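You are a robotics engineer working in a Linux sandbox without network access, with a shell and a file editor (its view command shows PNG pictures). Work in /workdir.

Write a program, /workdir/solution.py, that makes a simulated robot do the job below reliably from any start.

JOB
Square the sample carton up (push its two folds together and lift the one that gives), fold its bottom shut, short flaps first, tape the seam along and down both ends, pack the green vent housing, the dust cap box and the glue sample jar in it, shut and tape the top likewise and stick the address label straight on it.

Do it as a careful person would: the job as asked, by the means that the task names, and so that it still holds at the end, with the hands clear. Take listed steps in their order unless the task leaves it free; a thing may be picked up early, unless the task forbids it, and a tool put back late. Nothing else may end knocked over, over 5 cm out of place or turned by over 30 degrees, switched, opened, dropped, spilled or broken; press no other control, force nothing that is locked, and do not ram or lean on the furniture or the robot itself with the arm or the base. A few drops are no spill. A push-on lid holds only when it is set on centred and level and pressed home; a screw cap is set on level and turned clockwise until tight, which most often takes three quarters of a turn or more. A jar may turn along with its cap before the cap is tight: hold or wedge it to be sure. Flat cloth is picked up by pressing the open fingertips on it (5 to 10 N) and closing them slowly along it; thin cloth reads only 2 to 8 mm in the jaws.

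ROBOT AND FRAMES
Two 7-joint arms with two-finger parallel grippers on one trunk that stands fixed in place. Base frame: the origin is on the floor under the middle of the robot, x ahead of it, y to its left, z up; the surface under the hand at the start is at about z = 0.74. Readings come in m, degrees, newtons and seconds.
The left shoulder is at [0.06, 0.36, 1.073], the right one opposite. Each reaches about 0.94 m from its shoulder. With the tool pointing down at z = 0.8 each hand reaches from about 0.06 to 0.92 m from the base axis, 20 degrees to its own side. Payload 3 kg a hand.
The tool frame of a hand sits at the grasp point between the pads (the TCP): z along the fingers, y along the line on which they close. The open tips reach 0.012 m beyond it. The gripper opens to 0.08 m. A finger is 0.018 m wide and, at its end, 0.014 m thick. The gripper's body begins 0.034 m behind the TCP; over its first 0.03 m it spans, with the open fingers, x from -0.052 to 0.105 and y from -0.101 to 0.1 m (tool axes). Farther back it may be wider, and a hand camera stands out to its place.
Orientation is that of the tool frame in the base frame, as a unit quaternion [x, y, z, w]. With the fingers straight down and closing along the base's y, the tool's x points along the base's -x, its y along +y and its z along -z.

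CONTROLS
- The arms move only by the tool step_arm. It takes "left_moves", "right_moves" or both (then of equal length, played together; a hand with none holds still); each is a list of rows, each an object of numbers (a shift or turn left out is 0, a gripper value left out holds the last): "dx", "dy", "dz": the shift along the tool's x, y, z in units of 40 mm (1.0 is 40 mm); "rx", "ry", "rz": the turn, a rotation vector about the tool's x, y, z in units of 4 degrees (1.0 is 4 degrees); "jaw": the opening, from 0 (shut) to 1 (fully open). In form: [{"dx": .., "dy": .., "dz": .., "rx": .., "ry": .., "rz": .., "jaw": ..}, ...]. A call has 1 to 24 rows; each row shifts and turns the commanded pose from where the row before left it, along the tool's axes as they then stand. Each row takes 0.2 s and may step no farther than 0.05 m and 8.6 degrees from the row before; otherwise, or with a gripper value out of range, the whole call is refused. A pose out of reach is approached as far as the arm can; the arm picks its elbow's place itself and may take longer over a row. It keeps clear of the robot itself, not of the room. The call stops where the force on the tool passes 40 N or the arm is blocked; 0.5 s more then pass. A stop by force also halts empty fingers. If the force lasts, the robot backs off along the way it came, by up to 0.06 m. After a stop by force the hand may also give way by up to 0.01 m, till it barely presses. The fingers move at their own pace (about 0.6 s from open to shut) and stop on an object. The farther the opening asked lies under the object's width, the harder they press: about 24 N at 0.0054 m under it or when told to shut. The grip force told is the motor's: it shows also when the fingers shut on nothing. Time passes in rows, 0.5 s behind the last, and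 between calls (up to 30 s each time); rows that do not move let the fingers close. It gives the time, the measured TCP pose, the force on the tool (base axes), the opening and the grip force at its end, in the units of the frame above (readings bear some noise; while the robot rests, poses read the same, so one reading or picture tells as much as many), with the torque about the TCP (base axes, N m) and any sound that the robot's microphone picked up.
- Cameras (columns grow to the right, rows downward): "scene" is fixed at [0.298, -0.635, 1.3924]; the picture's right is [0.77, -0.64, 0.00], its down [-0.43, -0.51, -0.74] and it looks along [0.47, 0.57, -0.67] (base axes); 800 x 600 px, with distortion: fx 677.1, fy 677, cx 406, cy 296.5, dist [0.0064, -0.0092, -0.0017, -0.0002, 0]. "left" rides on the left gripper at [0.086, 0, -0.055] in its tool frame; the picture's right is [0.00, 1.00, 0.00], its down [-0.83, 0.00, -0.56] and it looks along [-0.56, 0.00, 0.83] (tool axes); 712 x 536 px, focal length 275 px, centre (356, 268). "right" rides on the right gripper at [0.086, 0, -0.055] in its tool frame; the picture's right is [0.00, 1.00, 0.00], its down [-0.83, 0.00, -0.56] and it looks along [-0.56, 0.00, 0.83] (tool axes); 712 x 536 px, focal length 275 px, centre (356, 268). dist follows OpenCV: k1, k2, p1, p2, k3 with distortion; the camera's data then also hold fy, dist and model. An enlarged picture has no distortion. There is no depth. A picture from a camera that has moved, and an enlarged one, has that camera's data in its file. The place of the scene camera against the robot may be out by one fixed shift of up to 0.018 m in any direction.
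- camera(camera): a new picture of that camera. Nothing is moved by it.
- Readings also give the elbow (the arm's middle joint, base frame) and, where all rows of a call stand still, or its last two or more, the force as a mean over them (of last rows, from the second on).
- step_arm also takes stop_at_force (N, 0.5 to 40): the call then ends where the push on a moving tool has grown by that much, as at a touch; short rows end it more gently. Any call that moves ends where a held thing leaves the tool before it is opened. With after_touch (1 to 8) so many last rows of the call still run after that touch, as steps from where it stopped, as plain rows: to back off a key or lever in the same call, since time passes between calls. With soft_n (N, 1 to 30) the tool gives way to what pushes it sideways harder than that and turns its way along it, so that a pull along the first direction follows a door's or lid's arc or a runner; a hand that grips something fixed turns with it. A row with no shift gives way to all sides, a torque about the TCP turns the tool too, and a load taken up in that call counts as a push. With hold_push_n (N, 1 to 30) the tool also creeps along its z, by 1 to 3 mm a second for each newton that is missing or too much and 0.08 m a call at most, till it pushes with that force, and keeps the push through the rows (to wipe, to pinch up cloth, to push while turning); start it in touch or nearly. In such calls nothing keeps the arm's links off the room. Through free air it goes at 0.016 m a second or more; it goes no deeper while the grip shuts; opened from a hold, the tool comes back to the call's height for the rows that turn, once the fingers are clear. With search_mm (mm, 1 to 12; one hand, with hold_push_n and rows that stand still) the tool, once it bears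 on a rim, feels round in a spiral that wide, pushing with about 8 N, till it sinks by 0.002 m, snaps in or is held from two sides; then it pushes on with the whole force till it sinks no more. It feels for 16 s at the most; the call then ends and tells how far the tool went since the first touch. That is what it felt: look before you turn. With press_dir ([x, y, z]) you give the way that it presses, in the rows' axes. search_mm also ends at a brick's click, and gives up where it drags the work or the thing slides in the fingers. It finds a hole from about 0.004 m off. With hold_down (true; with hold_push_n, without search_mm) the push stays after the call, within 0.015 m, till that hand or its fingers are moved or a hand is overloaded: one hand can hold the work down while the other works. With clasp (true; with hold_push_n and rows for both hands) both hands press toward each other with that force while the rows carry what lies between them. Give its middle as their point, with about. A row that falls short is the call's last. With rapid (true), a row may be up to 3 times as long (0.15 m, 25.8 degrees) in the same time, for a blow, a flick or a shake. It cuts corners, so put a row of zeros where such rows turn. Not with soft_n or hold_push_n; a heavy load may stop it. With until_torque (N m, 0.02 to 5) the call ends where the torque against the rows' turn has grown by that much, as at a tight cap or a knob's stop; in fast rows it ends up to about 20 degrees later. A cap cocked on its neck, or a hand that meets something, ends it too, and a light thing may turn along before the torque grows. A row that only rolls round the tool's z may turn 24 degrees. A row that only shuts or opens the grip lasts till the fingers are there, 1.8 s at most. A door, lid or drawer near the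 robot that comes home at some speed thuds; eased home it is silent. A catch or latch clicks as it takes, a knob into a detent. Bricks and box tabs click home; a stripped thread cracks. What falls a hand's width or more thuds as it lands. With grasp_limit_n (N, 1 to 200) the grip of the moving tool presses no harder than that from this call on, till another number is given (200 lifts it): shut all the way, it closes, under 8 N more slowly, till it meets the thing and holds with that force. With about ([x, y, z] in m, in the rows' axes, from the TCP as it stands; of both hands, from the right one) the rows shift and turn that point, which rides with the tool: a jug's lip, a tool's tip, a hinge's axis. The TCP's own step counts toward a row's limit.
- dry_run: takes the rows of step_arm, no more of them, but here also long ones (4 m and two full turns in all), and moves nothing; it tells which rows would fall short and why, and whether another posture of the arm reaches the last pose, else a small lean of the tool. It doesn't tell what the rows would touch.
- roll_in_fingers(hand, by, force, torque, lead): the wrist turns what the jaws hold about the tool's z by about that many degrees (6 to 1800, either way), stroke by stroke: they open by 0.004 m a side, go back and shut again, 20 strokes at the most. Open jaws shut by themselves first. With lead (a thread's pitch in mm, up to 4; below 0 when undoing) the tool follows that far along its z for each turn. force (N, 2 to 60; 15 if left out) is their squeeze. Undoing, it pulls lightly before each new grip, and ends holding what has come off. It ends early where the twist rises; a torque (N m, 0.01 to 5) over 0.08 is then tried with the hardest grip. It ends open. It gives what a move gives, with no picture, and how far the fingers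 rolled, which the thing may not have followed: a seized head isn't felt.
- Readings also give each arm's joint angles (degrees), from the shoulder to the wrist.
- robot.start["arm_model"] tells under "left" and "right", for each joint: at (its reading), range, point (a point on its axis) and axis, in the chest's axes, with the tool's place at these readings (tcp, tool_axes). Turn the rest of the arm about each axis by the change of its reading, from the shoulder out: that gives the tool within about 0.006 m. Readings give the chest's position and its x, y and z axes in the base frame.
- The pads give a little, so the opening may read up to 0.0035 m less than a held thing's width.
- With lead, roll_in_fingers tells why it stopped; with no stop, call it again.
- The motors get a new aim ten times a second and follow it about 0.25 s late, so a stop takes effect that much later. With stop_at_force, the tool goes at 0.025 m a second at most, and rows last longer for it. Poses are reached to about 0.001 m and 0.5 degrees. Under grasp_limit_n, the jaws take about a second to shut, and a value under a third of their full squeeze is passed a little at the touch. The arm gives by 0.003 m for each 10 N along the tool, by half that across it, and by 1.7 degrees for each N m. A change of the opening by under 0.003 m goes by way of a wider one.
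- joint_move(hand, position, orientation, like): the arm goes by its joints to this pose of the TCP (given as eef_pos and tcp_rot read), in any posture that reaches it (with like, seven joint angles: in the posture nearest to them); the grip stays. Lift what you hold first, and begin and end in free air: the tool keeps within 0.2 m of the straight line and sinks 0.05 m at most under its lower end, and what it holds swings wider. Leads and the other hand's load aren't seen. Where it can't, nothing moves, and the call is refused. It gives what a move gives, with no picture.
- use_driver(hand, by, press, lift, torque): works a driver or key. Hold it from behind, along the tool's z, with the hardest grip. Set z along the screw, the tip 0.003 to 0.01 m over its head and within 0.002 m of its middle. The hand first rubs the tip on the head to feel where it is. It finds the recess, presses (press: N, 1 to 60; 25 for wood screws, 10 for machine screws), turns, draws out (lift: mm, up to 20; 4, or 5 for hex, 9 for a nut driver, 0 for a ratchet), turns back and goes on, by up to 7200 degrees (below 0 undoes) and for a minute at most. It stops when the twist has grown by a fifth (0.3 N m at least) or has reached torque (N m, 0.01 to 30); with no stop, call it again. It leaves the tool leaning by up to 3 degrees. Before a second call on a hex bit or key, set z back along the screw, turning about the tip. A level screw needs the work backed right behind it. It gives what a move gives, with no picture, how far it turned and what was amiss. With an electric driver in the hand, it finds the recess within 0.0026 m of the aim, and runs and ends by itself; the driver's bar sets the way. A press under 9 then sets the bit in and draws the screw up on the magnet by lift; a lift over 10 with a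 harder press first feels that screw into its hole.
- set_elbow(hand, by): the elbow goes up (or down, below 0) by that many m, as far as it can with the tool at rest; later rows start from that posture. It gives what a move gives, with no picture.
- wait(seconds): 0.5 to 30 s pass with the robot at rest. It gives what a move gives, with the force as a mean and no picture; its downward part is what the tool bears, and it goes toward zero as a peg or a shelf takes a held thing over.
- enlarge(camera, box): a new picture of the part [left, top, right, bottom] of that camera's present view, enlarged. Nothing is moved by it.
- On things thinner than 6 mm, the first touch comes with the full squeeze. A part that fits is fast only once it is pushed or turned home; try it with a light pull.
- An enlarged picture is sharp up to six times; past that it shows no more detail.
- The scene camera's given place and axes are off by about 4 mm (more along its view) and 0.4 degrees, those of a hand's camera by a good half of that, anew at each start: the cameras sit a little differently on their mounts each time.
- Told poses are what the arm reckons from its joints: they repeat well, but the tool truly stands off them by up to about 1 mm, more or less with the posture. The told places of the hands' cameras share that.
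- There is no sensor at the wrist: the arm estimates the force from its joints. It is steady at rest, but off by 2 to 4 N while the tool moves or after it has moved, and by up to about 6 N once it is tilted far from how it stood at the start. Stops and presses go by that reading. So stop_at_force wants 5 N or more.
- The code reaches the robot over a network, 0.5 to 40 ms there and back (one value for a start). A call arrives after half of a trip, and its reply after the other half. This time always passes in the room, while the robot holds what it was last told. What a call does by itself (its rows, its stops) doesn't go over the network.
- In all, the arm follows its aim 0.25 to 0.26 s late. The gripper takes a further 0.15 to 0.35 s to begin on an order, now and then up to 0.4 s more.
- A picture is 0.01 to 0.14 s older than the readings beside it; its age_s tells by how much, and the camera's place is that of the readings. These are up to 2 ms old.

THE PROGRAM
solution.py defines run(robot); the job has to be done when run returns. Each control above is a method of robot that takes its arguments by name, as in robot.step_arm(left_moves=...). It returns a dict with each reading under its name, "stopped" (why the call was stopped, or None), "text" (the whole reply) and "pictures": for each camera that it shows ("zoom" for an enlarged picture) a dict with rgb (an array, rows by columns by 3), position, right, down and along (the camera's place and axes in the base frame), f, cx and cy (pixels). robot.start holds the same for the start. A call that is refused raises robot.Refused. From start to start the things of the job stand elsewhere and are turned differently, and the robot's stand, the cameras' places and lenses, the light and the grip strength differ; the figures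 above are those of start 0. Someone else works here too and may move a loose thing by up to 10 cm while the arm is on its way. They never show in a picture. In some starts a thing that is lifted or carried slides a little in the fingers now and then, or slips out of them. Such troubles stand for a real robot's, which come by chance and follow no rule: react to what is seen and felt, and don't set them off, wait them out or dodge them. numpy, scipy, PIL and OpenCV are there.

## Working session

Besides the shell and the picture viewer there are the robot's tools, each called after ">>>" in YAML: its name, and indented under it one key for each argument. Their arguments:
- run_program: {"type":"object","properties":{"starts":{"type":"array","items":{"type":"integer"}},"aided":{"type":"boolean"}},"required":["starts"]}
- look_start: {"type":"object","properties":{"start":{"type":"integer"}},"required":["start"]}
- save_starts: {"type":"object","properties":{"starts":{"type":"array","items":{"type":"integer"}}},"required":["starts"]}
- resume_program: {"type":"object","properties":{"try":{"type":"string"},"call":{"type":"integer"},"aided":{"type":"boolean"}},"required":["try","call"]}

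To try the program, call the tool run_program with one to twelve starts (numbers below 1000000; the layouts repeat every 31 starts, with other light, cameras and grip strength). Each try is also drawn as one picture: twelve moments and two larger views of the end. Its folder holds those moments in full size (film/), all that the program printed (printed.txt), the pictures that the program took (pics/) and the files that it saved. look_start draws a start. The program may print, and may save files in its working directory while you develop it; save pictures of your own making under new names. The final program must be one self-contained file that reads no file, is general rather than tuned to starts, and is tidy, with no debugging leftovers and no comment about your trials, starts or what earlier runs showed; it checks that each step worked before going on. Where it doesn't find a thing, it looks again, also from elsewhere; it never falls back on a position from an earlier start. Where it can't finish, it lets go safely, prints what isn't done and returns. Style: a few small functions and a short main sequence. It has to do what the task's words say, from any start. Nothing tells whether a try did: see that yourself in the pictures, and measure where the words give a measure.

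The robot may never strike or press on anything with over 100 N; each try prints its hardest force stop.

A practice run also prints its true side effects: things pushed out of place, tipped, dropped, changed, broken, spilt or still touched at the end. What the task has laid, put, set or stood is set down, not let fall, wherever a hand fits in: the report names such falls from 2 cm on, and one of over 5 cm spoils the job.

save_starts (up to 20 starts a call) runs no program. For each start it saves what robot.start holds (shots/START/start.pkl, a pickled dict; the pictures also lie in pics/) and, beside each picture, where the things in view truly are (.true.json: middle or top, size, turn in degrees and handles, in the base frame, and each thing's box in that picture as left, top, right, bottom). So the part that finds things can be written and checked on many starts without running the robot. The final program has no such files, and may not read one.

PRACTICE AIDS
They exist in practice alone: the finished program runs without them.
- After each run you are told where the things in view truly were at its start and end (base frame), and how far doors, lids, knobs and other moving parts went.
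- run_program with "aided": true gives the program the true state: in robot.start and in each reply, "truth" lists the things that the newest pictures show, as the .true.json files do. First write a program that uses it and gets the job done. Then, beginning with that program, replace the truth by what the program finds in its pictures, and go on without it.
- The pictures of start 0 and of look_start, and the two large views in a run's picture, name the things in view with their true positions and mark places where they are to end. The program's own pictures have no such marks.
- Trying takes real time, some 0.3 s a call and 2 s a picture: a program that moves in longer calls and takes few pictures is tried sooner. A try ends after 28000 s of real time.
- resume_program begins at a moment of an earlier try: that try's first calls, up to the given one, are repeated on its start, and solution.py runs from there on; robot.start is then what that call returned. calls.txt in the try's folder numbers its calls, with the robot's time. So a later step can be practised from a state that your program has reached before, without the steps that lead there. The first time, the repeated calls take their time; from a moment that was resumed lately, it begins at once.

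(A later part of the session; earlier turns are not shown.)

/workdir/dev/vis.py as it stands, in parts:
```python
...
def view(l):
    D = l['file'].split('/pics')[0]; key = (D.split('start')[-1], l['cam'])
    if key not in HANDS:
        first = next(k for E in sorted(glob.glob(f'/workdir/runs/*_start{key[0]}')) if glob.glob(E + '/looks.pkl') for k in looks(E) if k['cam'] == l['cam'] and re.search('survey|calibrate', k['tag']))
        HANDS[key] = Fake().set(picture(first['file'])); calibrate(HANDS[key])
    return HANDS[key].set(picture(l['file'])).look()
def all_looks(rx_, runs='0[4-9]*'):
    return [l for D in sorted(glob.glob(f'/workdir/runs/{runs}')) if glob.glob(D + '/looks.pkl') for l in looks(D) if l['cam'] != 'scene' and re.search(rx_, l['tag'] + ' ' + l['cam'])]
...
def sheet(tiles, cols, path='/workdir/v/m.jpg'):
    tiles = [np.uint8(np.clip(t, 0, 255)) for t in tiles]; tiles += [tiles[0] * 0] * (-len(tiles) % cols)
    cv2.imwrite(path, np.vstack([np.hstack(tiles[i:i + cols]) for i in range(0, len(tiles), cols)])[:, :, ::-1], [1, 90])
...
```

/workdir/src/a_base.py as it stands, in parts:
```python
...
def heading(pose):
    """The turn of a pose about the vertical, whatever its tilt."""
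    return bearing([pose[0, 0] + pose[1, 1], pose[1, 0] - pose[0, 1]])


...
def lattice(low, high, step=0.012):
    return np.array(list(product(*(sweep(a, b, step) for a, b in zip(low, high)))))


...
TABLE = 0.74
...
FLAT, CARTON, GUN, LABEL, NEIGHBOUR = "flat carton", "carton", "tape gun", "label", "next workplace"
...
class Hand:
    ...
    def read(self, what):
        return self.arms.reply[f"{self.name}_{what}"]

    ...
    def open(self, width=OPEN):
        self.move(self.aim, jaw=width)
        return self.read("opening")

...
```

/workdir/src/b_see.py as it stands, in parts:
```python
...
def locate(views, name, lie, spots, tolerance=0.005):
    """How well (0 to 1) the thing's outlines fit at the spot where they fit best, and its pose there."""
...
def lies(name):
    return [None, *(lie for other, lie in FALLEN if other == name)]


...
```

```bash
cd /workdir && cat src/b_see.py
```

```text
# Seeing

FINGER_PROFILE = (0.035, 0.016), (0.054, 0.016), (0.035, -0.04), (0.074, -0.04)
OWN_FINGERS = [[(x, side * y, z) for x, (y, z) in product((-0.014, 0.014), FINGER_PROFILE)] for side in (-1, 1)]
PAD_BORDER = np.vstack([lattice((0.0088, 0.0489, -0.003), (0.0088, 0.0489, 0.008), 0.001),
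                        lattice((-0.007, 0.0489, -0.0044), (0.007, 0.0489, -0.0044), 0.001)])
WOOD = np.array([150, 116, 78])


def ramp(values, none, full):
    return np.clip((values - none) / (full - none), 0, 1)


def colours(rgb):
    """How much each pixel is of each colour, from 0 to 1."""
    r, g, b = np.log((rgb + 4) / float(WOOD[1])).transpose(2, 0, 1)
    white = ramp(r - b, 0.45, 0.25) * ramp(g, -0.25, 0.05) * ramp(r - g, -0.1, -0.05)
    magenta = ramp(r - g, 0.35, 0.65) * ramp(b - g, 0.03, 0.18)
    return {"green": ramp(abs(r - g + 0.2), 0.32, 0.16) * ramp(2 * g - r - b, 0.08, 0.18),
            "white": white, "magenta": magenta,
            "red": ramp(r - g, 0.6, 0.85) * ramp(abs(b - g + 0.15), 0.4, 0.28),
            "black": ramp(g, -0.45, -0.8) * ramp(abs(r - b), 0.55, 0.35),
            "brown": ramp(r - b, 0.3, 0.45), "amber": ramp(r - b, 0.7, 0.78) * ramp(r - g, 0.5, 0.4),
            "orange": ramp(r - g, 0.3, 0.38) * ramp(b - g, -0.1, -0.25)}


def edge_field(rgb):
    """The colour gradient with its angle doubled, so that its sign drops out, and its length levelled off at 1."""
    smooth = cv2.GaussianBlur(np.log(rgb + 12), (0, 0), 0.9)
    du, dv = (cv2.Sobel(smooth, -1, *order) / 8 for order in ((1, 0), (0, 1)))
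    return np.dstack([(du * du - dv * dv).sum(2), (2 * du * dv).sum(2)]) / ((du * du + dv * dv).sum(2, keepdims=True) + 0.0025)


class View:
    """A picture of a hand's camera, taken with open fingers."""

    def __init__(self, picture, hand):
        self.axes = np.array([picture[axis] for axis in ("right", "down", "along")])
        self.origin = transform(hand.pose(), hand.camera)
        self.focus, self.centre = picture["f"], np.array([picture["cx"], picture["cy"]]) - 0.5
        self.rgb = cv2.GaussianBlur(np.float32(picture["rgb"] * hand.gain), (0, 0), 0.7)
        self.free = np.zeros(self.rgb.shape[:2], np.float32)
        self.free[:-60] = 1
        for finger in OWN_FINGERS:
            cv2.fillConvexPoly(self.free, cv2.convexHull(np.int32(self.pixels(transform(hand.pose(), finger)))), 0)
        self.colours = {name: ndimage.grey_closing(share, 7) * self.free for name, share in colours(self.rgb).items()}
        self.edges = edge_field(self.rgb) * self.free[..., None]

    def pixels(self, points):
        seen = (points - self.origin) @ self.axes.T
        return np.float32(self.focus * seen[..., :2] / np.maximum(seen[..., 2:], 0.005) + self.centre)

    def sample(self, image, points):
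        """The image's values at a two-dimensional array of points."""
        return cv2.remap(image, self.pixels(points), None, cv2.INTER_LINEAR)

    def edge_along(self, points, onward, blur):
        """How clearly (up to 1) an edge runs from each of the points toward its onward point."""
        u, v = np.moveaxis(self.pixels(onward) - self.pixels(points), 2, 0)
        seen = self.sample(cv2.GaussianBlur(self.edges, (0, 0), blur), points)
        return (seen[..., 0] * (v * v - u * u) - seen[..., 1] * 2 * u * v) / (u * u + v * v + 0.1)


def best_fit(score, spans, finest):
    """The parameters within their spans that score best, and their score; score takes one row for each candidate."""
    best, steps, reach = np.zeros(len(spans)), np.divide(spans, 6), 6
    while True:
        candidates = best + steps * np.array(list(product(range(-reach, reach + 1), repeat=len(spans))))
        scores = score(candidates)
        best = candidates[scores.argmax()]
        if steps[0] <= finest:
            return best, scores.max()
        steps, reach = steps / 2, 3


def calibrate(hand):
    """Finds the camera's true place from the pads' borders, and its colour cast from the wooden top."""
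    view = hand.look()
    pads, fingers = (np.vstack([(PAD_BORDER + (0, shift, 0)) * (1, side, 1) for side in (-1, 1)]) for shift in (-0.0007, 0.0007))

    def contrast(shifts):
        light, dark = (view.sample(view.rgb.min(2), transform(hand.pose(), points - shifts[:, None])) for points in (fingers, pads))
        return np.tanh((light - dark) / 100).mean(1)

    hand.camera = hand.camera + best_fit(contrast, (0.009, 0.009, 0.009), 0.0002)[0]
    table = view.sample(view.rgb * view.free[..., None], lattice((0.55, -0.9, TABLE), (0.95, 0.3, TABLE))[None])[0]
    hand.gain = WOOD / np.median(table[table[:, 0] > 1.4 * table[:, 2] + 1], axis=0)


def wire(*corners):
    """Points along a chain of corners, each paired with a point a little farther along."""
    lines = [np.linspace(a, b, 3 + int(np.linalg.norm(np.subtract(b, a)) / 0.016)) for a, b in zip(corners, corners[1:])]
    return np.vstack([np.stack([line[1:-1], line[2:]], axis=1) for line in lines])


def rectangle(length, width, z, x=0.0, y=0.0):
    """Points on its outline and their outward normals."""
    along = np.linspace(-0.42, 0.42, 7)
    marks = [((t, side / 2), (0, side)) for t, side in product(along, (-1, 1))]
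    marks += [((side / 2, t), (side, 0)) for t, side in product(along[1:-1], (-1, 1))]
    return np.array([[(x + u * length, y + v * width, z), (*normal, 0)] for (u, v), normal in marks])


def circle(radius, z):
    return np.array([[(radius * cos(a), radius * sin(a), z), (cos(a), sin(a), 0)] for a in range(0, 360, 15)])


def polygon(z, *corners):
    sides = wire(*((x, y, z) for x, y in (*corners, corners[0])))
    outward = np.cross(sides[:, 1] - sides[:, 0], (0, 0, 1))
    return np.stack([sides[:, 0], outward / np.linalg.norm(outward, axis=1, keepdims=True)], axis=1)


def block(colour, length, width, height):
    return range(0, 180, 12), [(colour, rectangle(length, width, height), rectangle(length, width, 0.001))]


def handle(length, y):
    return "red", *(rectangle(length, 0.022, z, length / 2 - 0.189, y) for z in (0.044, 0.014))


def raised_handle(pitch):
    return rectangle(0.128, 0.034, 0.0375, -0.125) @ ry(pitch)[:3, :3].T + [(0, 0, 0.054), (0, 0, 0)]


# For each thing: the headings to try, and its coloured parts, each with the outlines of its top and perhaps its foot
LOOKS_LIKE = {
    HOUSING: (range(0, 180, 12), [("green", rectangle(0.095, 0.044, 0.028), rectangle(0.11, 0.054, 0.002))]),
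    BOX: (range(0, 360, 12), [("magenta", rectangle(0.089, 0.0098, 0.036, y=0.0196)),
                              ("white", rectangle(0.089, 0.039, 0.036, y=-0.005), rectangle(0.089, 0.049, 0.001))]),
    JAR: ([0], [("black", circle(0.0225, 0.044), circle(0.0228, 0.034))]),
    GUN: (range(0, 360, 6), [("red", circle(0.036, 0.054)), handle(0.128, -0.0265)]),
    LABEL: (range(-72, 73, 12), [("white", rectangle(0.115, 0.077, FEEDER_HEIGHT))])}

# The other ways in which a thing may lie after a fall
LIE, UPTURNED, ON_SIDE, ON_END = "lie", "upturned", "on its side", "on its end"
FALLEN = {
    (HOUSING, UPTURNED): block("green", 0.11, 0.054, 0.03), (HOUSING, ON_SIDE): block("green", 0.103, 0.031, 0.05),
    (BOX, UPTURNED): block("white", 0.089, 0.049, 0.036), (BOX, ON_SIDE): block("white", 0.089, 0.035, 0.05),
    (BOX, ON_END): block("white", 0.049, 0.035, 0.09),
    (JAR, UPTURNED): ([0], [("amber", circle(0.0215, 0.045), circle(0.0215, 0.012))]),
    (JAR, ON_SIDE): (range(0, 360, 15), [(colour, *(rectangle(length, 0.044, z, x) for z in (0.035, 0.023, 0.044)))
                                         for colour, length, x in (("amber", 0.034, -0.005), ("black", 0.011, 0.017))]),
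    (GUN, UPTURNED): (range(0, 360, 6), [("white", polygon(0.057, (-0.073, -0.014), (0.027, -0.014), (0.108, 0.06), (-0.072, 0.04))),
                                         handle(0.116, 0.0265)]),
    (GUN, ON_SIDE): (range(0, 360, 6), [("orange", rectangle(0.108, 0.048, 0.06), rectangle(0.108, 0.048, 0.1)),
                                        ("red", raised_handle(-21), raised_handle(52))])}
GRASPED_HIGHER = {(BOX, ON_SIDE): 0.012, (JAR, ON_SIDE): -0.006}


def placed(points, candidates):
    """The points of a thing for each candidate (x, y, heading) of its place."""
    x, y, angle = candidates.T[:, :, None]
    u, v, z = points.T
    return np.stack([x + u * cos(angle) - v * sin(angle), y + u * sin(angle) + v * cos(angle), z + 0 * x], axis=2)


def locate(views, name, lie, spots, tolerance=0.005):
    """How well (0 to 1) the thing's outlines fit at the spot where they fit best, and its pose there."""
    headings, parts = FALLEN[name, lie] if lie else LOOKS_LIKE[name]
    level = spots[0, 2]

    def fit(candidates, band):
        def stands_out(view, colour, outline):
            inner, outer = (view.sample(view.colours[colour], placed(outline[:, 0] + way * outline[:, 1] + (0, 0, level), candidates))
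                            for way in (-band, band))
            return inner * (1 - outer)

        return np.mean([np.max([stands_out(view, colour, outline) for outline in outlines], 0).mean(1)
                        for view, (colour, *outlines) in product(views, parts)], 0)

    colour, outline = parts[0][:2]
    coloured = cv2.dilate(views[-1].colours[colour], np.ones((131 if colour == "magenta" else 7,) * 2))
    spots = spots[views[-1].sample(coloured, spots[None] + (0, 0, outline[0, 0, 2]))[0] > 0.5]
    if not len(spots):
        return 0, at()
    candidates = [spots * (1, 1, 0) + (0, 0, angle) for angle in headings]
    start = np.vstack(candidates)[np.argmax([fit(some, 0.006) for some in candidates])]
    shift, _ = best_fit(lambda shifts: sum(fit(start + shifts, band) for band in (0.001, 0.0025, 0.004)), (0.012, 0.012, 12), 0.0003)
    x, y, angle = start + shift
    return fit(np.array([(x, y, angle)]), tolerance)[0], at(x, y, level + GRASPED_HIGHER.get((name, lie), 0)) @ rz(angle)


def mirrored(points, *axes):
    for axis in axes:
        points = np.vstack([points, points * (1 - 2 * np.eye(3)[axis])])
    return points


def flat_edges():
    outline = wire((0, 0.12, 0.008), (0.128, 0.12, 0.008), (0.131, -0.28, 0.008), (0, -0.28, 0.008))
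    creases = wire((0.047, 0.12, 0.009), (0.047, -0.042, 0.009)), wire((0.051, -0.28, 0.009), (0.051, -0.042, 0.009), (0, -0.042, 0.009))
    return mirrored(np.vstack([outline, *creases, *[wire((0.05, -0.042, 0.008), (0.13, -0.042, 0.008))] * 5]), 0)


def carton_edges(rim, flap):
    """The standing carton with its long flaps bent inward by an angle; at SHUT it is taped."""
    x, y, crease = HALF_WIDTH + 0.002, HALF_LENGTH + 0.002, rim + LONG_CREASE
    body = [wire((x, 0, 0), (x, y, 0), (0, y, 0)), wire((x, y, 0), (x, y, crease), (x, 0, crease))]
    if flap == SHUT:
        top = [wire((x, y, crease), (0, y, crease)), wire((TAPE / 2, 0, rim + LID), (TAPE / 2, y, rim + LID))]
    else:
        tip, height = x - FLAP * sin(flap), crease + FLAP * cos(flap)
        top = [wire((x, y, rim), (x, y, rim + FLAP), (0, y, rim + FLAP)), wire((x, y, crease), (tip, y - 0.004, height), (tip, 0, height))]
    return mirrored(np.vstack(body + top), 0, 1)


def fit_edges(views, edges, guess, spans):
    """How well (0 to about 1) a wire frame lies on the pictures' edges where it fits best, and its pose there."""
    def fit(shifts, blur):
        points, onward = (placed(edges[:, i] + (0, 0, TABLE), origin + shifts) for i in (0, 1))
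        return np.mean([view.edge_along(points, onward, blur).mean(1) for view in views], 0)

    origin = np.r_[guess[:2, 3], heading(guess)]
    shifts = lattice(np.negative(spans) / (1, 1, 500), np.divide(spans, (1, 1, 500)), 0.008) * (1, 1, 500)
    scores = np.hstack([fit(some, 3) for some in np.array_split(shifts, 12)])
    options = [(start, *best_fit(lambda more: fit(start + more, 1.2), (0.009, 0.009, 4.5), 0.0004))
               for start in shifts[scores.argsort()[-3:]]]
    start, more, score = max(options, key=lambda option: option[2])
    x, y, angle = origin + start + more
    return score / 0.45, at(x, y, TABLE) @ rz(angle)


# Finding the things and checking the work

SURE, LIKELY, POSSIBLE = 0.85, 0.72, 0.45


def surest(sightings):
    return max(sightings, key=lambda sighting: sighting[0])


def lies(name):
    return [None, *(lie for other, lie in FALLEN if other == name)]


def is_round(bench, name):
    return name == JAR and bench.get((JAR, LIE)) != ON_SIDE


def spots_for(bench, name):
    """Where on the table a thing may lie."""
    first, last = {GUN: (-0.92, -0.08), FLAT: (-0.42, -0.02)}.get(name, (-0.18, bench[NEIGHBOUR][1, 3] + 0.07))
    spots = lattice((0.53, first, TABLE), (0.98, last, TABLE), 0.008)
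    return spots[np.linalg.norm(spots - transform(bench[LABEL], (0.026, 0, 0)), axis=1) > 0.07] if name in GOODS else spots


def sight(view, bench, name, lie=None):
    spots = spots_for(bench, name)
    if name == FLAT:
        return fit_edges([view], flat_edges(), at(0.69, bench[FLAT][1, 3] if FLAT in bench else spots[:, 1].mean()), (0.15, 0.2, 56))
    return locate([view], name, lie, spots)


def look_at(hand, target, towards, distance, slant=20):
    hand.travel(hand.within_reach(viewpoint(target[:3, 3], towards * hand.side, distance, slant)), TABLE + 0.24, jaw=OPEN)
    return hand.look()


def find(bench, name, hand):
    """Looks for a thing from where the hand is and, if need be, from round its last place."""
    last, lie = bench[name], bench.get((name, LIE))
    score, pose = sight(hand.look(), bench, name, lie)
    if score < (POSSIBLE if near(last, pose, 0.012, 180) else SURE):
        for y, towards in ((0, -20), (-0.1, -60), (0.1, 20)):
            target, distance = (pose, 0.28) if score > POSSIBLE and not y else (at(y=y * hand.side) @ last, 0.36)
            score, pose = surest([(score, pose), sight(look_at(hand, target, towards, distance), bench, name, lie)])
            if score > SURE:
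                break
        require(score > LIKELY, f"the {name} is not to be seen")
    turned = 0 if is_round(bench, name) else wrap(heading(pose) - heading(last), 180 if name in GOODS else 360)
    bench[name] = at(*pose[:3, 3]) @ rz(heading(last) + turned)
    return bench[name]


def find_fallen(bench, name, hand):
    """Looks for a thing whichever way it lies, first over the table and then round it; tells whether it is seen."""
    def sighting(views, tolerance):
        return surest((*locate(views, name, lie, spots_for(bench, name), tolerance), lie) for lie in lies(name))

    hand.park()
    views = [look_at(hand, at(0.74, 0.33 * hand.side - 0.17 + y, TABLE), -30, 0.35, 15) for y in (-0.08, 0.08)]
    score, pose, _, view = surest((*sighting([view], 0.005), view) for view in views)
    views, closer = [view], []
    for towards in (-110, -70):
        if score > 0.2:
            views.append(look_at(hand, pose, towards, 0.35, 0))
            closer.append(sighting(views[-1:], 0.005))
            score, pose, _ = surest(closer)
    if score < (POSSIBLE if name == GUN else LIKELY):
        return False
    _, bench[name], bench[name, LIE] = sighting(views, 0.004 if name == GUN else 0.002)
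    return True


def survey(arms, bench):
    """Finds where the wooden top ends and where the things of the job lie."""
    arms.travel(lambda side: viewpoint((0.72, 0.23 * side - 0.13, TABLE), 0, 0.4), (), jaw=OPEN)
    for hand in arms.hands:
        calibrate(hand)
    left, right = (hand.look() for hand in arms.hands)
    top = np.array([lattice((0.56, y, TABLE), (0.86, y, TABLE)) for y in sweep(0.1, 0.6, 0.003)])
    bench[NEIGHBOUR] = at(*top[np.cumsum(left.sample(left.colours["brown"], top).mean(1) - 0.3).argmax()].mean(0))
    for name in (LABEL, *GOODS, FLAT, GUN):
        hand, view = (arms.right, right) if name in (FLAT, GUN) else (arms.left, left)
        score, bench[name] = sight(view, bench, name)
        if score < SURE:
            bench[name] = at(*spots_for(bench, name).mean(0))  # only where the search begins
            arms.other(hand).park()
            find(bench, name, hand)


def find_carton(arms, bench, rim, *flaps):
    """Looks at the standing carton from both sides; it is sought near its last place first."""
    def sighting(spans):
        return surest(fit_edges(views, carton_edges(rim, flap), last, spans) for flap in flaps)

    last = bench[CARTON]
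    for towards in (65, 80, 50):
        arms.travel(lambda side: viewpoint(transform(last, (0, 0, rim)), -towards * side, 0.38, 36), (), jaw=OPEN)
        views = [hand.look() for hand in arms.hands]
        score, pose = sighting((0.04, 0.04, 12))
        stayed = score > POSSIBLE and near(last, pose, 0.012, 4)
        if not stayed:
            score, pose = sighting((0.13, 0.13, 36))
        if stayed or score > 0.6:
            bench[CARTON] = pose
            return pose
    raise Failed("the carton is not to be seen standing as it should")


def find_lid(arms, bench, rim):
    return find_carton(arms, bench, rim, AJAR, SHUT) @ at(z=rim + LID)


def find_inside(bench, name, hand):
    """Tells whether a good is seen in the open carton."""
    floor = transform(WORK, lattice((-0.06, -0.1, LID), (0.06, 0.1 if name == HOUSING else 0.035, LID), 0.008))
    for towards in (50, 90, 10):
        view = look_at(hand, WORK @ at(z=0.03), towards, 0.3, 5)
        score, pose = max((locate([view], name, lie, floor) for lie in lies(name)), key=lambda sighting: min(sighting[0], LIKELY))
        if score > POSSIBLE and is_inside(pose):
            bench[name] = pose
            return True
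    return False


def is_inside(pose):
    return all(abs(relative(WORK, pose)[:2, 3]) < (HALF_WIDTH, HALF_LENGTH))


def short_flap_angle(hand, crease):
    """How far the short flap under the hand is bent inward; edges beyond its own belong to what lies below it."""
    angles = sweep(0, 120, 2)
    edges = mirrored(wire((HALF_WIDTH - 0.003, 0, 0), (HALF_WIDTH - 0.003, 0, FLAP), (0, 0, FLAP)), 0)
    flaps = np.array([transform(crease @ at(y=hand.side * HALF_LENGTH) @ rx(hand.side * angle), edges) for angle in angles])
    scores = hand.look().edge_along(flaps[:, :, 0], flaps[:, :, 1], 2).mean(1)
    return angles[scores >= 0.75 * scores.max()].max(initial=0)


def tape_cover(views, lid):
    """The shares of the seam and of the two ends that are seen under tape from these ends."""
    def cover(view, points):
        return view.sample(view.colours["orange"], transform(lid, points)[None])

    seam = lattice((-0.016, 0.005 - HALF_LENGTH, 0), (0.016, HALF_LENGTH - 0.005, 0), 0.004)
    end = lattice((-0.016, HALF_LENGTH + 0.003, -0.054), (0.016, HALF_LENGTH + 0.003, -0.006), 0.004)
    left, right = views
    return np.maximum(cover(left, seam), cover(right, seam)).mean(), cover(left, end).mean(), cover(right, end * (1, -1, 1)).mean()


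def check_tape(arms, lid):
    def before_end(side):
        hand = arms.left if side > 0 else arms.right
        return hand.within_reach(viewpoint(transform(lid, (0, side * HALF_LENGTH, -LID)), -20 if side > 0 else 125, 0.2, 48))

    arms.travel(before_end, (), lid[2, 3] + 0.094, jaw=OPEN)
    require(min(tape_cover([hand.look() for hand in arms.hands], lid)) > 0.85, "the tape does not cover the seam and both ends")


def label_on_feeder(hand, label):
    view = hand.look()
    return view.sample(view.colours["white"], transform(label, lattice((-0.01, -0.03, 0), (0.05, 0.03, 0)))[None]).mean() > 0.4


def check_label(hand, label):
    hand.travel(viewpoint(label[:3, 3], 70, 0.2), TABLE + 0.2, jaw=OPEN)
    spots = transform(label @ at(z=-FEEDER_HEIGHT), lattice((-0.08, -0.05, 0), (0.08, 0.05, 0), 0.008))
    score, pose = locate([hand.look()], LABEL, None, spots)
    require(score > POSSIBLE and abs(wrap(heading(pose) - heading(label), 180)) < 8, "the label does not lie straight on the carton")
```

```bash
cd /workdir && cat dev/vis.py; for s in 215 225; do grep -n "FALLEN" runs/088_start$s/printed.txt | cut -c1-140 | tail -14; done
```

```text
# offline harness: exec this; gives looks(), view(look), Fake
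import sys, json, glob, pickle, re, time
sys.path.insert(0, '/workdir/dev')
from pics import looks
for f in ('src/a_base.py', 'src/b_see.py', 'src/c_job.py', 'dev/log.py'): exec(open('/workdir/' + f).read())
def picture(path):
    p = {k: (np.array(v) if isinstance(v, list) else v) for k, v in json.load(open(path[:-4] + '.json')).items()}
    p['rgb'] = cv2.imread(path)[:, :, ::-1].copy(); return p
MOUNT = np.array([[0, 1, 0], [-.8269, 0, -.5623], [-.5623, 0, .8269]]); MOUNT /= np.linalg.norm(MOUNT, axis=1)[:, None]
class Fake:
    def __init__(s): s.camera, s.gain = CAMERA, 1.0
    def set(s, p):
        s.p = p; T = np.eye(4); T[:3, :3] = np.array([p[k] for k in ('right', 'down', 'along')]).T @ MOUNT
        T[:3, 3] = p['position'] - T[:3, :3] @ (.0852, 0, -.0547); s.T = T; return s
    def pose(s): return s.T
    def look(s): return View(s.p, s)
HANDS = {}
def view(l):
    D = l['file'].split('/pics')[0]; key = (D.split('start')[-1], l['cam'])
    if key not in HANDS:
        first = next(k for E in sorted(glob.glob(f'/workdir/runs/*_start{key[0]}')) if glob.glob(E + '/looks.pkl') for k in looks(E) if k['cam'] == l['cam'] and re.search('survey|calibrate', k['tag']))
        HANDS[key] = Fake().set(picture(first['file'])); calibrate(HANDS[key])
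    return HANDS[key].set(picture(l['file'])).look()
def all_looks(rx_, runs='0[4-9]*'):
    return [l for D in sorted(glob.glob(f'/workdir/runs/{runs}')) if glob.glob(D + '/looks.pkl') for l in looks(D) if l['cam'] != 'scene' and re.search(rx_, l['tag'] + ' ' + l['cam'])]
def tag(l): return l['file'].split('runs/')[1].replace('/pics', '').replace('_start', 's')[:-4]
def sheet(tiles, cols, path='/workdir/v/m.jpg'):
    tiles = [np.uint8(np.clip(t, 0, 255)) for t in tiles]; tiles += [tiles[0] * 0] * (-len(tiles) % cols)
    cv2.imwrite(path, np.vstack([np.hstack(tiles[i:i + cols]) for i in range(0, len(tiles), cols)])[:, :, ::-1], [1, 90])
def ortho(v, pose, x0, x1, y0, y1, res, image=None):
    X, Y = np.meshgrid(np.arange(x0, x1 - 1e-9, res), np.arange(y1, y0 + 1e-9, -res))
    return v.sample(v.rgb if image is None else image, transform(pose, np.stack([X, Y, 0 * X], -1)))
def grid(im,x0,y1,res,g):
    im=np.ascontiguousarray(im)
    for x in np.arange(-.5,.5,g):
        for y in np.arange(-.5,.5,g): cv2.circle(im,(int(round((x-x0)/res)),int(round((y1-y)/res))),2 if abs(x)+abs(y)<1e-6 else 0,(0,255,255),-1)
    return im
import os
if os.path.exists('/workdir/v/m.jpg'): os.remove('/workdir/v/m.jpg')
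```

```bash
cd /workdir && cat lg gd; for s in 215 225; do D=runs/088_start$s Q='s/zzz//' ./lg 0 999 | grep "FALLEN" | cut -c1-140 | tail -14; done; python3 - <<'E'
exec(open('/workdir/dev/vis.py').read())
ls=all_looks('find_fallen|look_at','088_start215')
print(len(ls)); print(ls[-1].keys()); print({k:(v if k!='truth' else '...') for k,v in ls[-1].items()})
E
```

```text
#!/bin/bash
# lg first last : log lines of the last run (env D) by call number, without joints
cd /workdir; D=${D:-$(ls -d runs/* | tail -1)}
awk -v a=${1:-0} -v b=${2:-9999} '/^#/{n=substr($1,2)+0} n>=a&&n<=b' $D/log.txt | sed -E "${Q:-s/ q\([^)]*\)//g}" | sed -E "s/<[a-z_<>]+//; s/ o(79|80)\.[0-9]//g; s/ \{.*//" | cut -c1-${W:-230}
#!/usr/bin/env python3
# gd RUN: one line per gun drop
import sys,re,glob
for D in sorted(glob.glob('/workdir/runs/'+sys.argv[1]+'*')):
    out=''; n=0
    for l in open(D+'/log.txt'):
        if l[0]=='#':
            n=l.split()[0]; f=l.split()[2]
            for k,c in (('slide<draw',' draw'),('topple<',' topple'),('turn_gun<',' turn')):
                if f.startswith(k) and not out.endswith(c): out+=c
        elif 'DROPS' in l: out+=f"\n{D[-3:]}{n} "+''.join(re.findall(r"'(\w)\w+': (\[\d*)",l)[0])
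        elif 'FALLEN' in l: m=re.search(r'(True|False) (.*) at (-?\d+,-?\d+),\d+,(-?\d+)(?: true (-?\d+,-?\d+,\d+),(-?\d+) tilt (\d+))?',l); out+=f" ({m[2][0] if m[1]=='True' else 'LOST '+str(m[5])} {m[3]},{m[4]} t{m[7]})"
        elif 'TROUBLE' in l and not re.search('injected|not in the fingers',l): out+=f' !{n} '+re.sub(r'stopped in row \d+ |; the comm.*| \(the read.*','',l[11:].strip())[:60]
        elif 'see carton' in l and max(map(abs,map(float,l.split()[-1].split(','))))>12: out+=' carton-off '+l.split()[-1]
        elif re.match('FAILED|CRASH',l): out+=' '+l[:6]
    print(out.strip('\n'))
   FALLEN tape gun True upturned at 827,-406,740,176 true 854,-417,767,177 tilt 176
   FALLEN tape gun True upturned at 623,-558,740,-175 true 653,-565,767,-175 tilt 176
   FALLEN tape gun True None at 725,-573,740,-9 true 686,-577,769,-10 tilt 0
   FALLEN tape gun True upturned at 828,-523,740,-149 true 856,-516,767,-149 tilt 176
   FALLEN tape gun True upturned at 628,-579,740,-148 true 657,-572,767,-148 tilt 176
   FALLEN tape gun True None at 725,-573,740,-10 true 687,-576,769,-11 tilt 0
   FALLEN tape gun True None at 959,-290,740,100 true 998,-321,789,100 tilt 90
   FALLEN tape gun True None at 981,-284,740,92 true 998,-321,789,100 tilt 90
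   FALLEN tape gun True None at 970,-304,740,95 true 1006,-337,789,95 tilt 90
   FALLEN tape gun True None at 970,-304,740,96 true 1006,-337,789,95 tilt 90
   FALLEN tape gun True None at 969,-303,740,96 true 1006,-337,789,95 tilt 90
   FALLEN tape gun True None at 973,-304,740,94 true 1006,-337,789,95 tilt 90
   FALLEN tape gun True None at 970,-302,740,95 true 1006,-337,789,95 tilt 90
   FALLEN tape gun True None at 915,-448,740,80 true 929,-486,789,85 tilt 90
   FALLEN tape gun True None at 916,-448,740,79 true 929,-486,789,85 tilt 90
   FALLEN tape gun True None at 915,-448,740,80 true 929,-486,789,85 tilt 90
   FALLEN tape gun True None at 916,-448,740,80 true 929,-486,789,85 tilt 90
   FALLEN tape gun True None at 916,-448,740,80 true 929,-486,789,85 tilt 90
   FALLEN tape gun True None at 916,-449,740,79 true 929,-486,789,85 tilt 90
   FALLEN tape gun True None at 915,-448,740,80 true 929,-486,789,85 tilt 90
   FALLEN tape gun True None at 915,-449,740,80 true 929,-486,789,85 tilt 90
   FALLEN tape gun True None at 916,-449,740,79 true 929,-486,789,85 tilt 90
   FALLEN tape gun True None at 915,-448,740,80 true 929,-486,789,85 tilt 90
   FALLEN tape gun True None at 915,-448,740,80 true 929,-486,789,85 tilt 90
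   FALLEN tape gun True None at 916,-448,740,80 true 929,-486,789,85 tilt 90
   FALLEN tape gun True None at 916,-448,740,80 true 929,-486,789,85 tilt 90
   FALLEN tape gun True None at 915,-449,740,80 true 929,-486,789,85 tilt 90
52
dict_keys(['tag', 'call', 'cam', 'position', 'truth', 'file'])
{'tag': 'look_at<find_fallen', 'call': 467, 'cam': 'right', 'position': array([ 0.7715, -0.3294,  1.09  ]), 'truth': '...', 'file': '/workdir/runs/088_start215/pics/520_right.png'}
```

```bash
cd /workdir && python3 - <<'E'
exec(open('/workdir/dev/vis.py').read())
tiles=[]
for s in ('215','225'):
    ls=all_looks('find_fallen','088_start'+s)[-4:]
    for l in ls[1:]:
        v=view(l); tiles.append(v.rgb)
        spots=lattice((0.53,-0.92,TABLE),(0.98,-0.08,TABLE),0.008)
        print(s,l['call'],[(lie,round(float(sc),2),(p[:2,3]*1000).round(),round(heading(p))) for lie in lies(GUN) for sc,p in [locate([v],GUN,lie,spots)]])
sheet(tiles,3)
E
```

```text
215 463 [(None, 0.43, array([ 995., -295.]), 78), ('upturned', 0.31, array([ 958., -212.]), 131), ('on its side', 0.3, array([ 942., -361.]), 168)]
215 465 [(None, 0.32, array([ 984., -301.]), 86), ('upturned', 0.01, array([ 594., -503.]), 63), ('on its side', 0.45, array([ 984., -305.]), 102)]
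215 467 [(None, 0.6, array([ 972., -304.]), 94), ('upturned', 0.06, array([ 549., -183.]), 104), ('on its side', 0.44, array([ 967., -304.]), 105)]
225 739 [(None, 0.66, array([ 907., -447.]), 82), ('upturned', 0.26, array([ 954., -334.]), 95), ('on its side', 0.46, array([ 917., -440.]), 85)]
225 741 [(None, 0.37, array([ 910., -450.]), 82), ('upturned', 0.35, array([ 965., -450.]), 86), ('on its side', 0.55, array([ 928., -447.]), 86)]
225 743 [(None, 0.65, array([ 927., -449.]), 76), ('upturned', 0.23, array([ 566., -188.]), 92), ('on its side', 0.62, array([ 913., -447.]), 90)]
```

View /workdir/v/m.jpg

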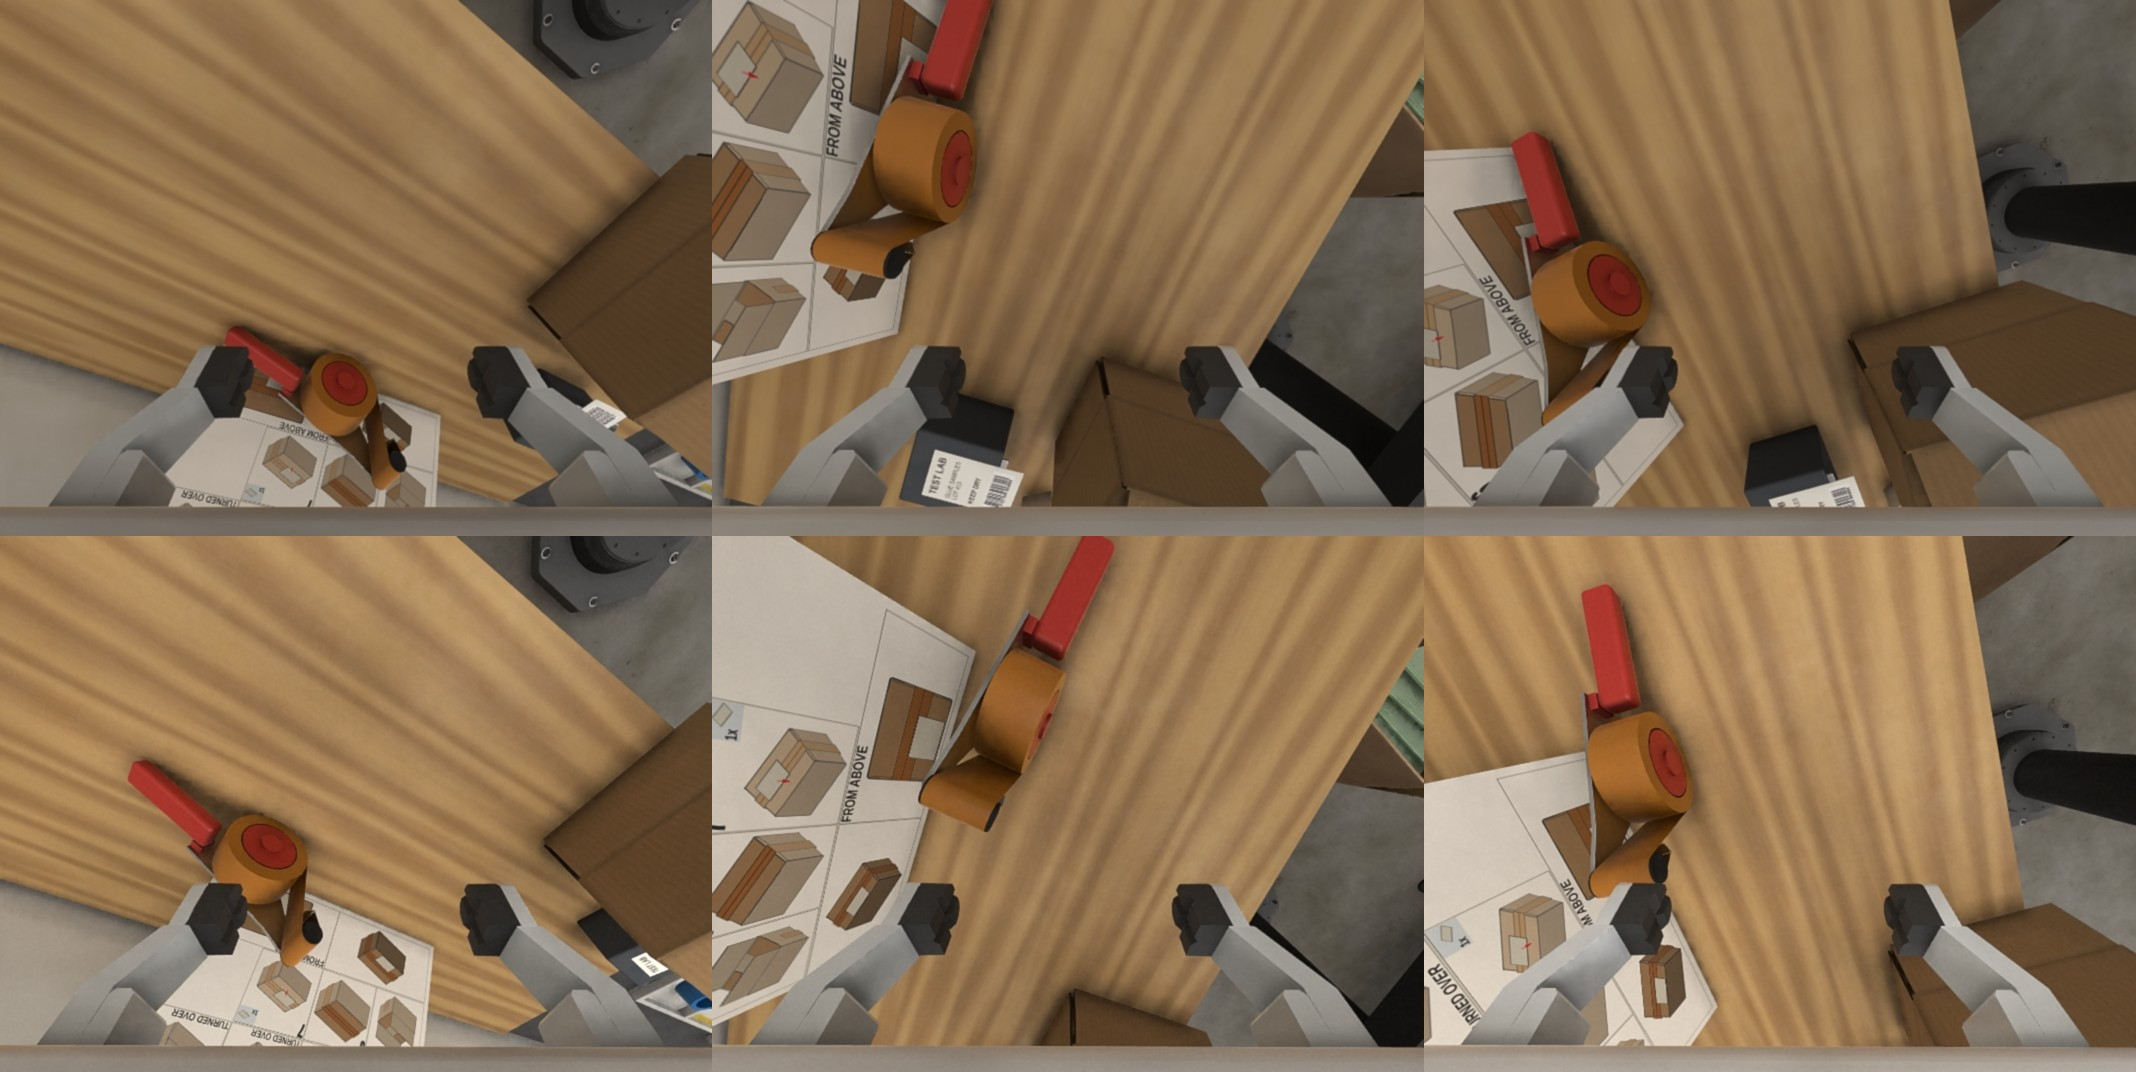

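```bash
cd /workdir && for r in 07 080 081 083 084 085 086 087 088; do ./gd $r 2>/dev/null | sed 's/carton-off [^ ]* //g' | grep -oP '\(o [^)]*\) (draw|topple)( !#\d+ [^(]*)? ?(?=(\(. [^)]*\))?)\(?.?' | sed "s/^/$r /"; done; ./gd 08 | grep -oP '\([Nu] [^)]* t(8|9|10)\d\)' | wc -l
```

```text
080 (o 764,-319,-122 t90) draw (o
080 (o 772,-366,-125 t90) draw (o
081 (o 644,-304,160 t90) draw !#364 a pose is out of reach (o
081 (o 645,-305,160 t90) draw !#432 a pose is out of reach FAILED !#449 tape seam does not work
081 (o 687,-634,78 t90) draw (o
081 (o 687,-625,46 t90) draw (o
081 (o 584,-286,161 t90) draw !#403 a pose is out of reach (o
081 (o 583,-286,164 t90) draw !#472 a pose is out of reach FAILED !#489 tape seam does not work
083 (o 798,-375,163 t90) draw (o
083 (o 831,-549,170 t90) draw (o
083 (o 852,-551,-180 t90) draw (o
083 (o 881,-558,-174 t90) draw (o
083 (o 913,-561,-176 t90) draw (o
083 (o 955,-558,176 t90) draw !#332 a pose is out of reach (o
084 (o 798,-313,171 t90) draw (o
084 (o 921,-258,-179 t90) draw (o
084 (o 920,-554,-166 t90) topple !#418 a pose is out of reach (o
084 (o 733,-405,-64 t90) topple (N
084 (o 816,-324,147 t90) draw (o
084 (o 692,-369,162 t90) draw (o
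084 (o 674,-586,-129 t90) topple (u
084 (o 870,-183,1 t0) draw !#208 a pose is out of reach (o
084 (o 867,-182,-3 t0) draw !#256 a pose is out of reach FAILED
084 (o 886,-347,172 t90) draw (o
085 (o 632,-405,-178 t90) draw (u
085 (o 789,-387,166 t90) draw (o
085 (o 882,-369,-178 t90) draw (u
085 (o 629,-336,160 t90) draw (o
085 (o 690,-332,-160 t90) draw (u
085 (o 621,-395,-98 t90) topple (u
085 (o 867,-382,132 t90) draw (o
085 (o 863,-390,134 t90) draw (o
085 (o 870,-446,118 t90) topple (o
085 (o 634,-372,162 t90) draw !#368 (r
085 (o 641,-456,171 t90) draw (u
085 (o 846,-322,-171 t90) draw (o
085 (o 918,-287,-161 t90) draw !#396 (r
085 (o 918,-286,-161 t90) draw !#418 (r
085 (o 918,-286,-161 t90) draw !#440 (r
085 (o 779,-386,155 t90) draw (u
085 (o 909,-316,-177 t90) draw (L
085 (o 924,-555,-132 t90) topple !#426 a pose is out of reach (o
088 (o 991,-222,46 t54) topple !#321 a pose is out of reach !#335 the carton is not to be seen standing as it should !#350 the carton is not to be seen standing as it should FAILED
088 (o 714,-375,158 t90) draw (u
088 (o 890,-415,164 t90) draw (o
088 (o 852,-438,175 t90) draw (u
088 (o 903,-313,150 t90) draw (N
088 (o 928,-437,96 t90) topple !#334 a pose is out of reach (N
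088 (o 919,-269,171 t90) draw (u
0Traceback (most recent call last):
  File "/workdir/./gd", line 6, in <module>
    for l in open(D+'/log.txt'):
             ~~~~^^^^^^^^^^^^^^
FileNotFoundError: [Errno 2] No such file or directory: '/workdir/runs/082_start169/log.txt'
```

```bash
cd /workdir && ls -t dev | head -20; nproc; grep -n "FALLEN" -B12 -A3 dev/log.py | head -60
```

```text
x_gun.py
x_over.py
log.py
t_flap2.py
x_drop.py
plan.py
t_fall.py
kk2.py
x_fall.py
kk.py
tails.py
edges.pkl
ov.py
t_loc.py
t_chk.py
t_edge.py
vis.py
x1.py
pics.py
aid.py
2
91-if "sight" in globals():
92-    _sight0, _fe0, _sf0, _tc0, _lg0 = sight, fit_edges, short_flap_angle, tape_cover, let_go
93-    def sight(view, bench, name, lie=None):
94-        s, p = _sight0(view, bench, name, lie); e = ""
95-        if NAMES[name] in FRESH: T = true_pose(name, FRESH); e = f"err {ints(difference(T, p)[0][:2] * 1000)},{wrap(heading(p) - heading(T), 180):.0f}"
96-        log(f"   see {name}{' ' + lie if lie else ''} {s:.2f} at {ints(p[:2, 3] * 1000)},{heading(p):.0f} {e}"); return s, p
97-    def fit_edges(views, edges, guess, spans):
98-        s, p = _fe0(views, edges, guess, spans)
99-        if len(views) > 1: log(f"   see carton {s:.2f} off {ints(difference(guess, p)[0][:2] * 1000)},{difference(guess, p)[1][2]:.1f}")
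100-        return s, p
101-    _ff0, _fi0 = find_fallen, find_inside
102-    def told(bench, name): t = TRUTH.get(NAMES[name]); return f"at {ints(bench[name][:3, 3] * 1000)},{heading(bench[name]):.0f}" + (f" true {ints(np.array(t['centre']) * 1000)},{t['yaw']:.0f} tilt {t['tilt']}" if t else "")
103:    def find_fallen(bench, name, hand): v = _ff0(bench, name, hand); log("   FALLEN", name, v, bench.get((name, LIE)), told(bench, name)); return v
104-    def find_inside(bench, name, hand): v = _fi0(bench, name, hand); log("   inside" if v else "   NOT INSIDE", name, told(bench, name), "rel", ints(relative(WORK, bench[name])[:2, 3] * 1000)); return v
105-    def short_flap_angle(*a): v = _sf0(*a); log("   see flap", v); return v
106-    def tape_cover(*a): v = _tc0(*a); log("   see tape", ints(np.array(v) * 100)); return v
```

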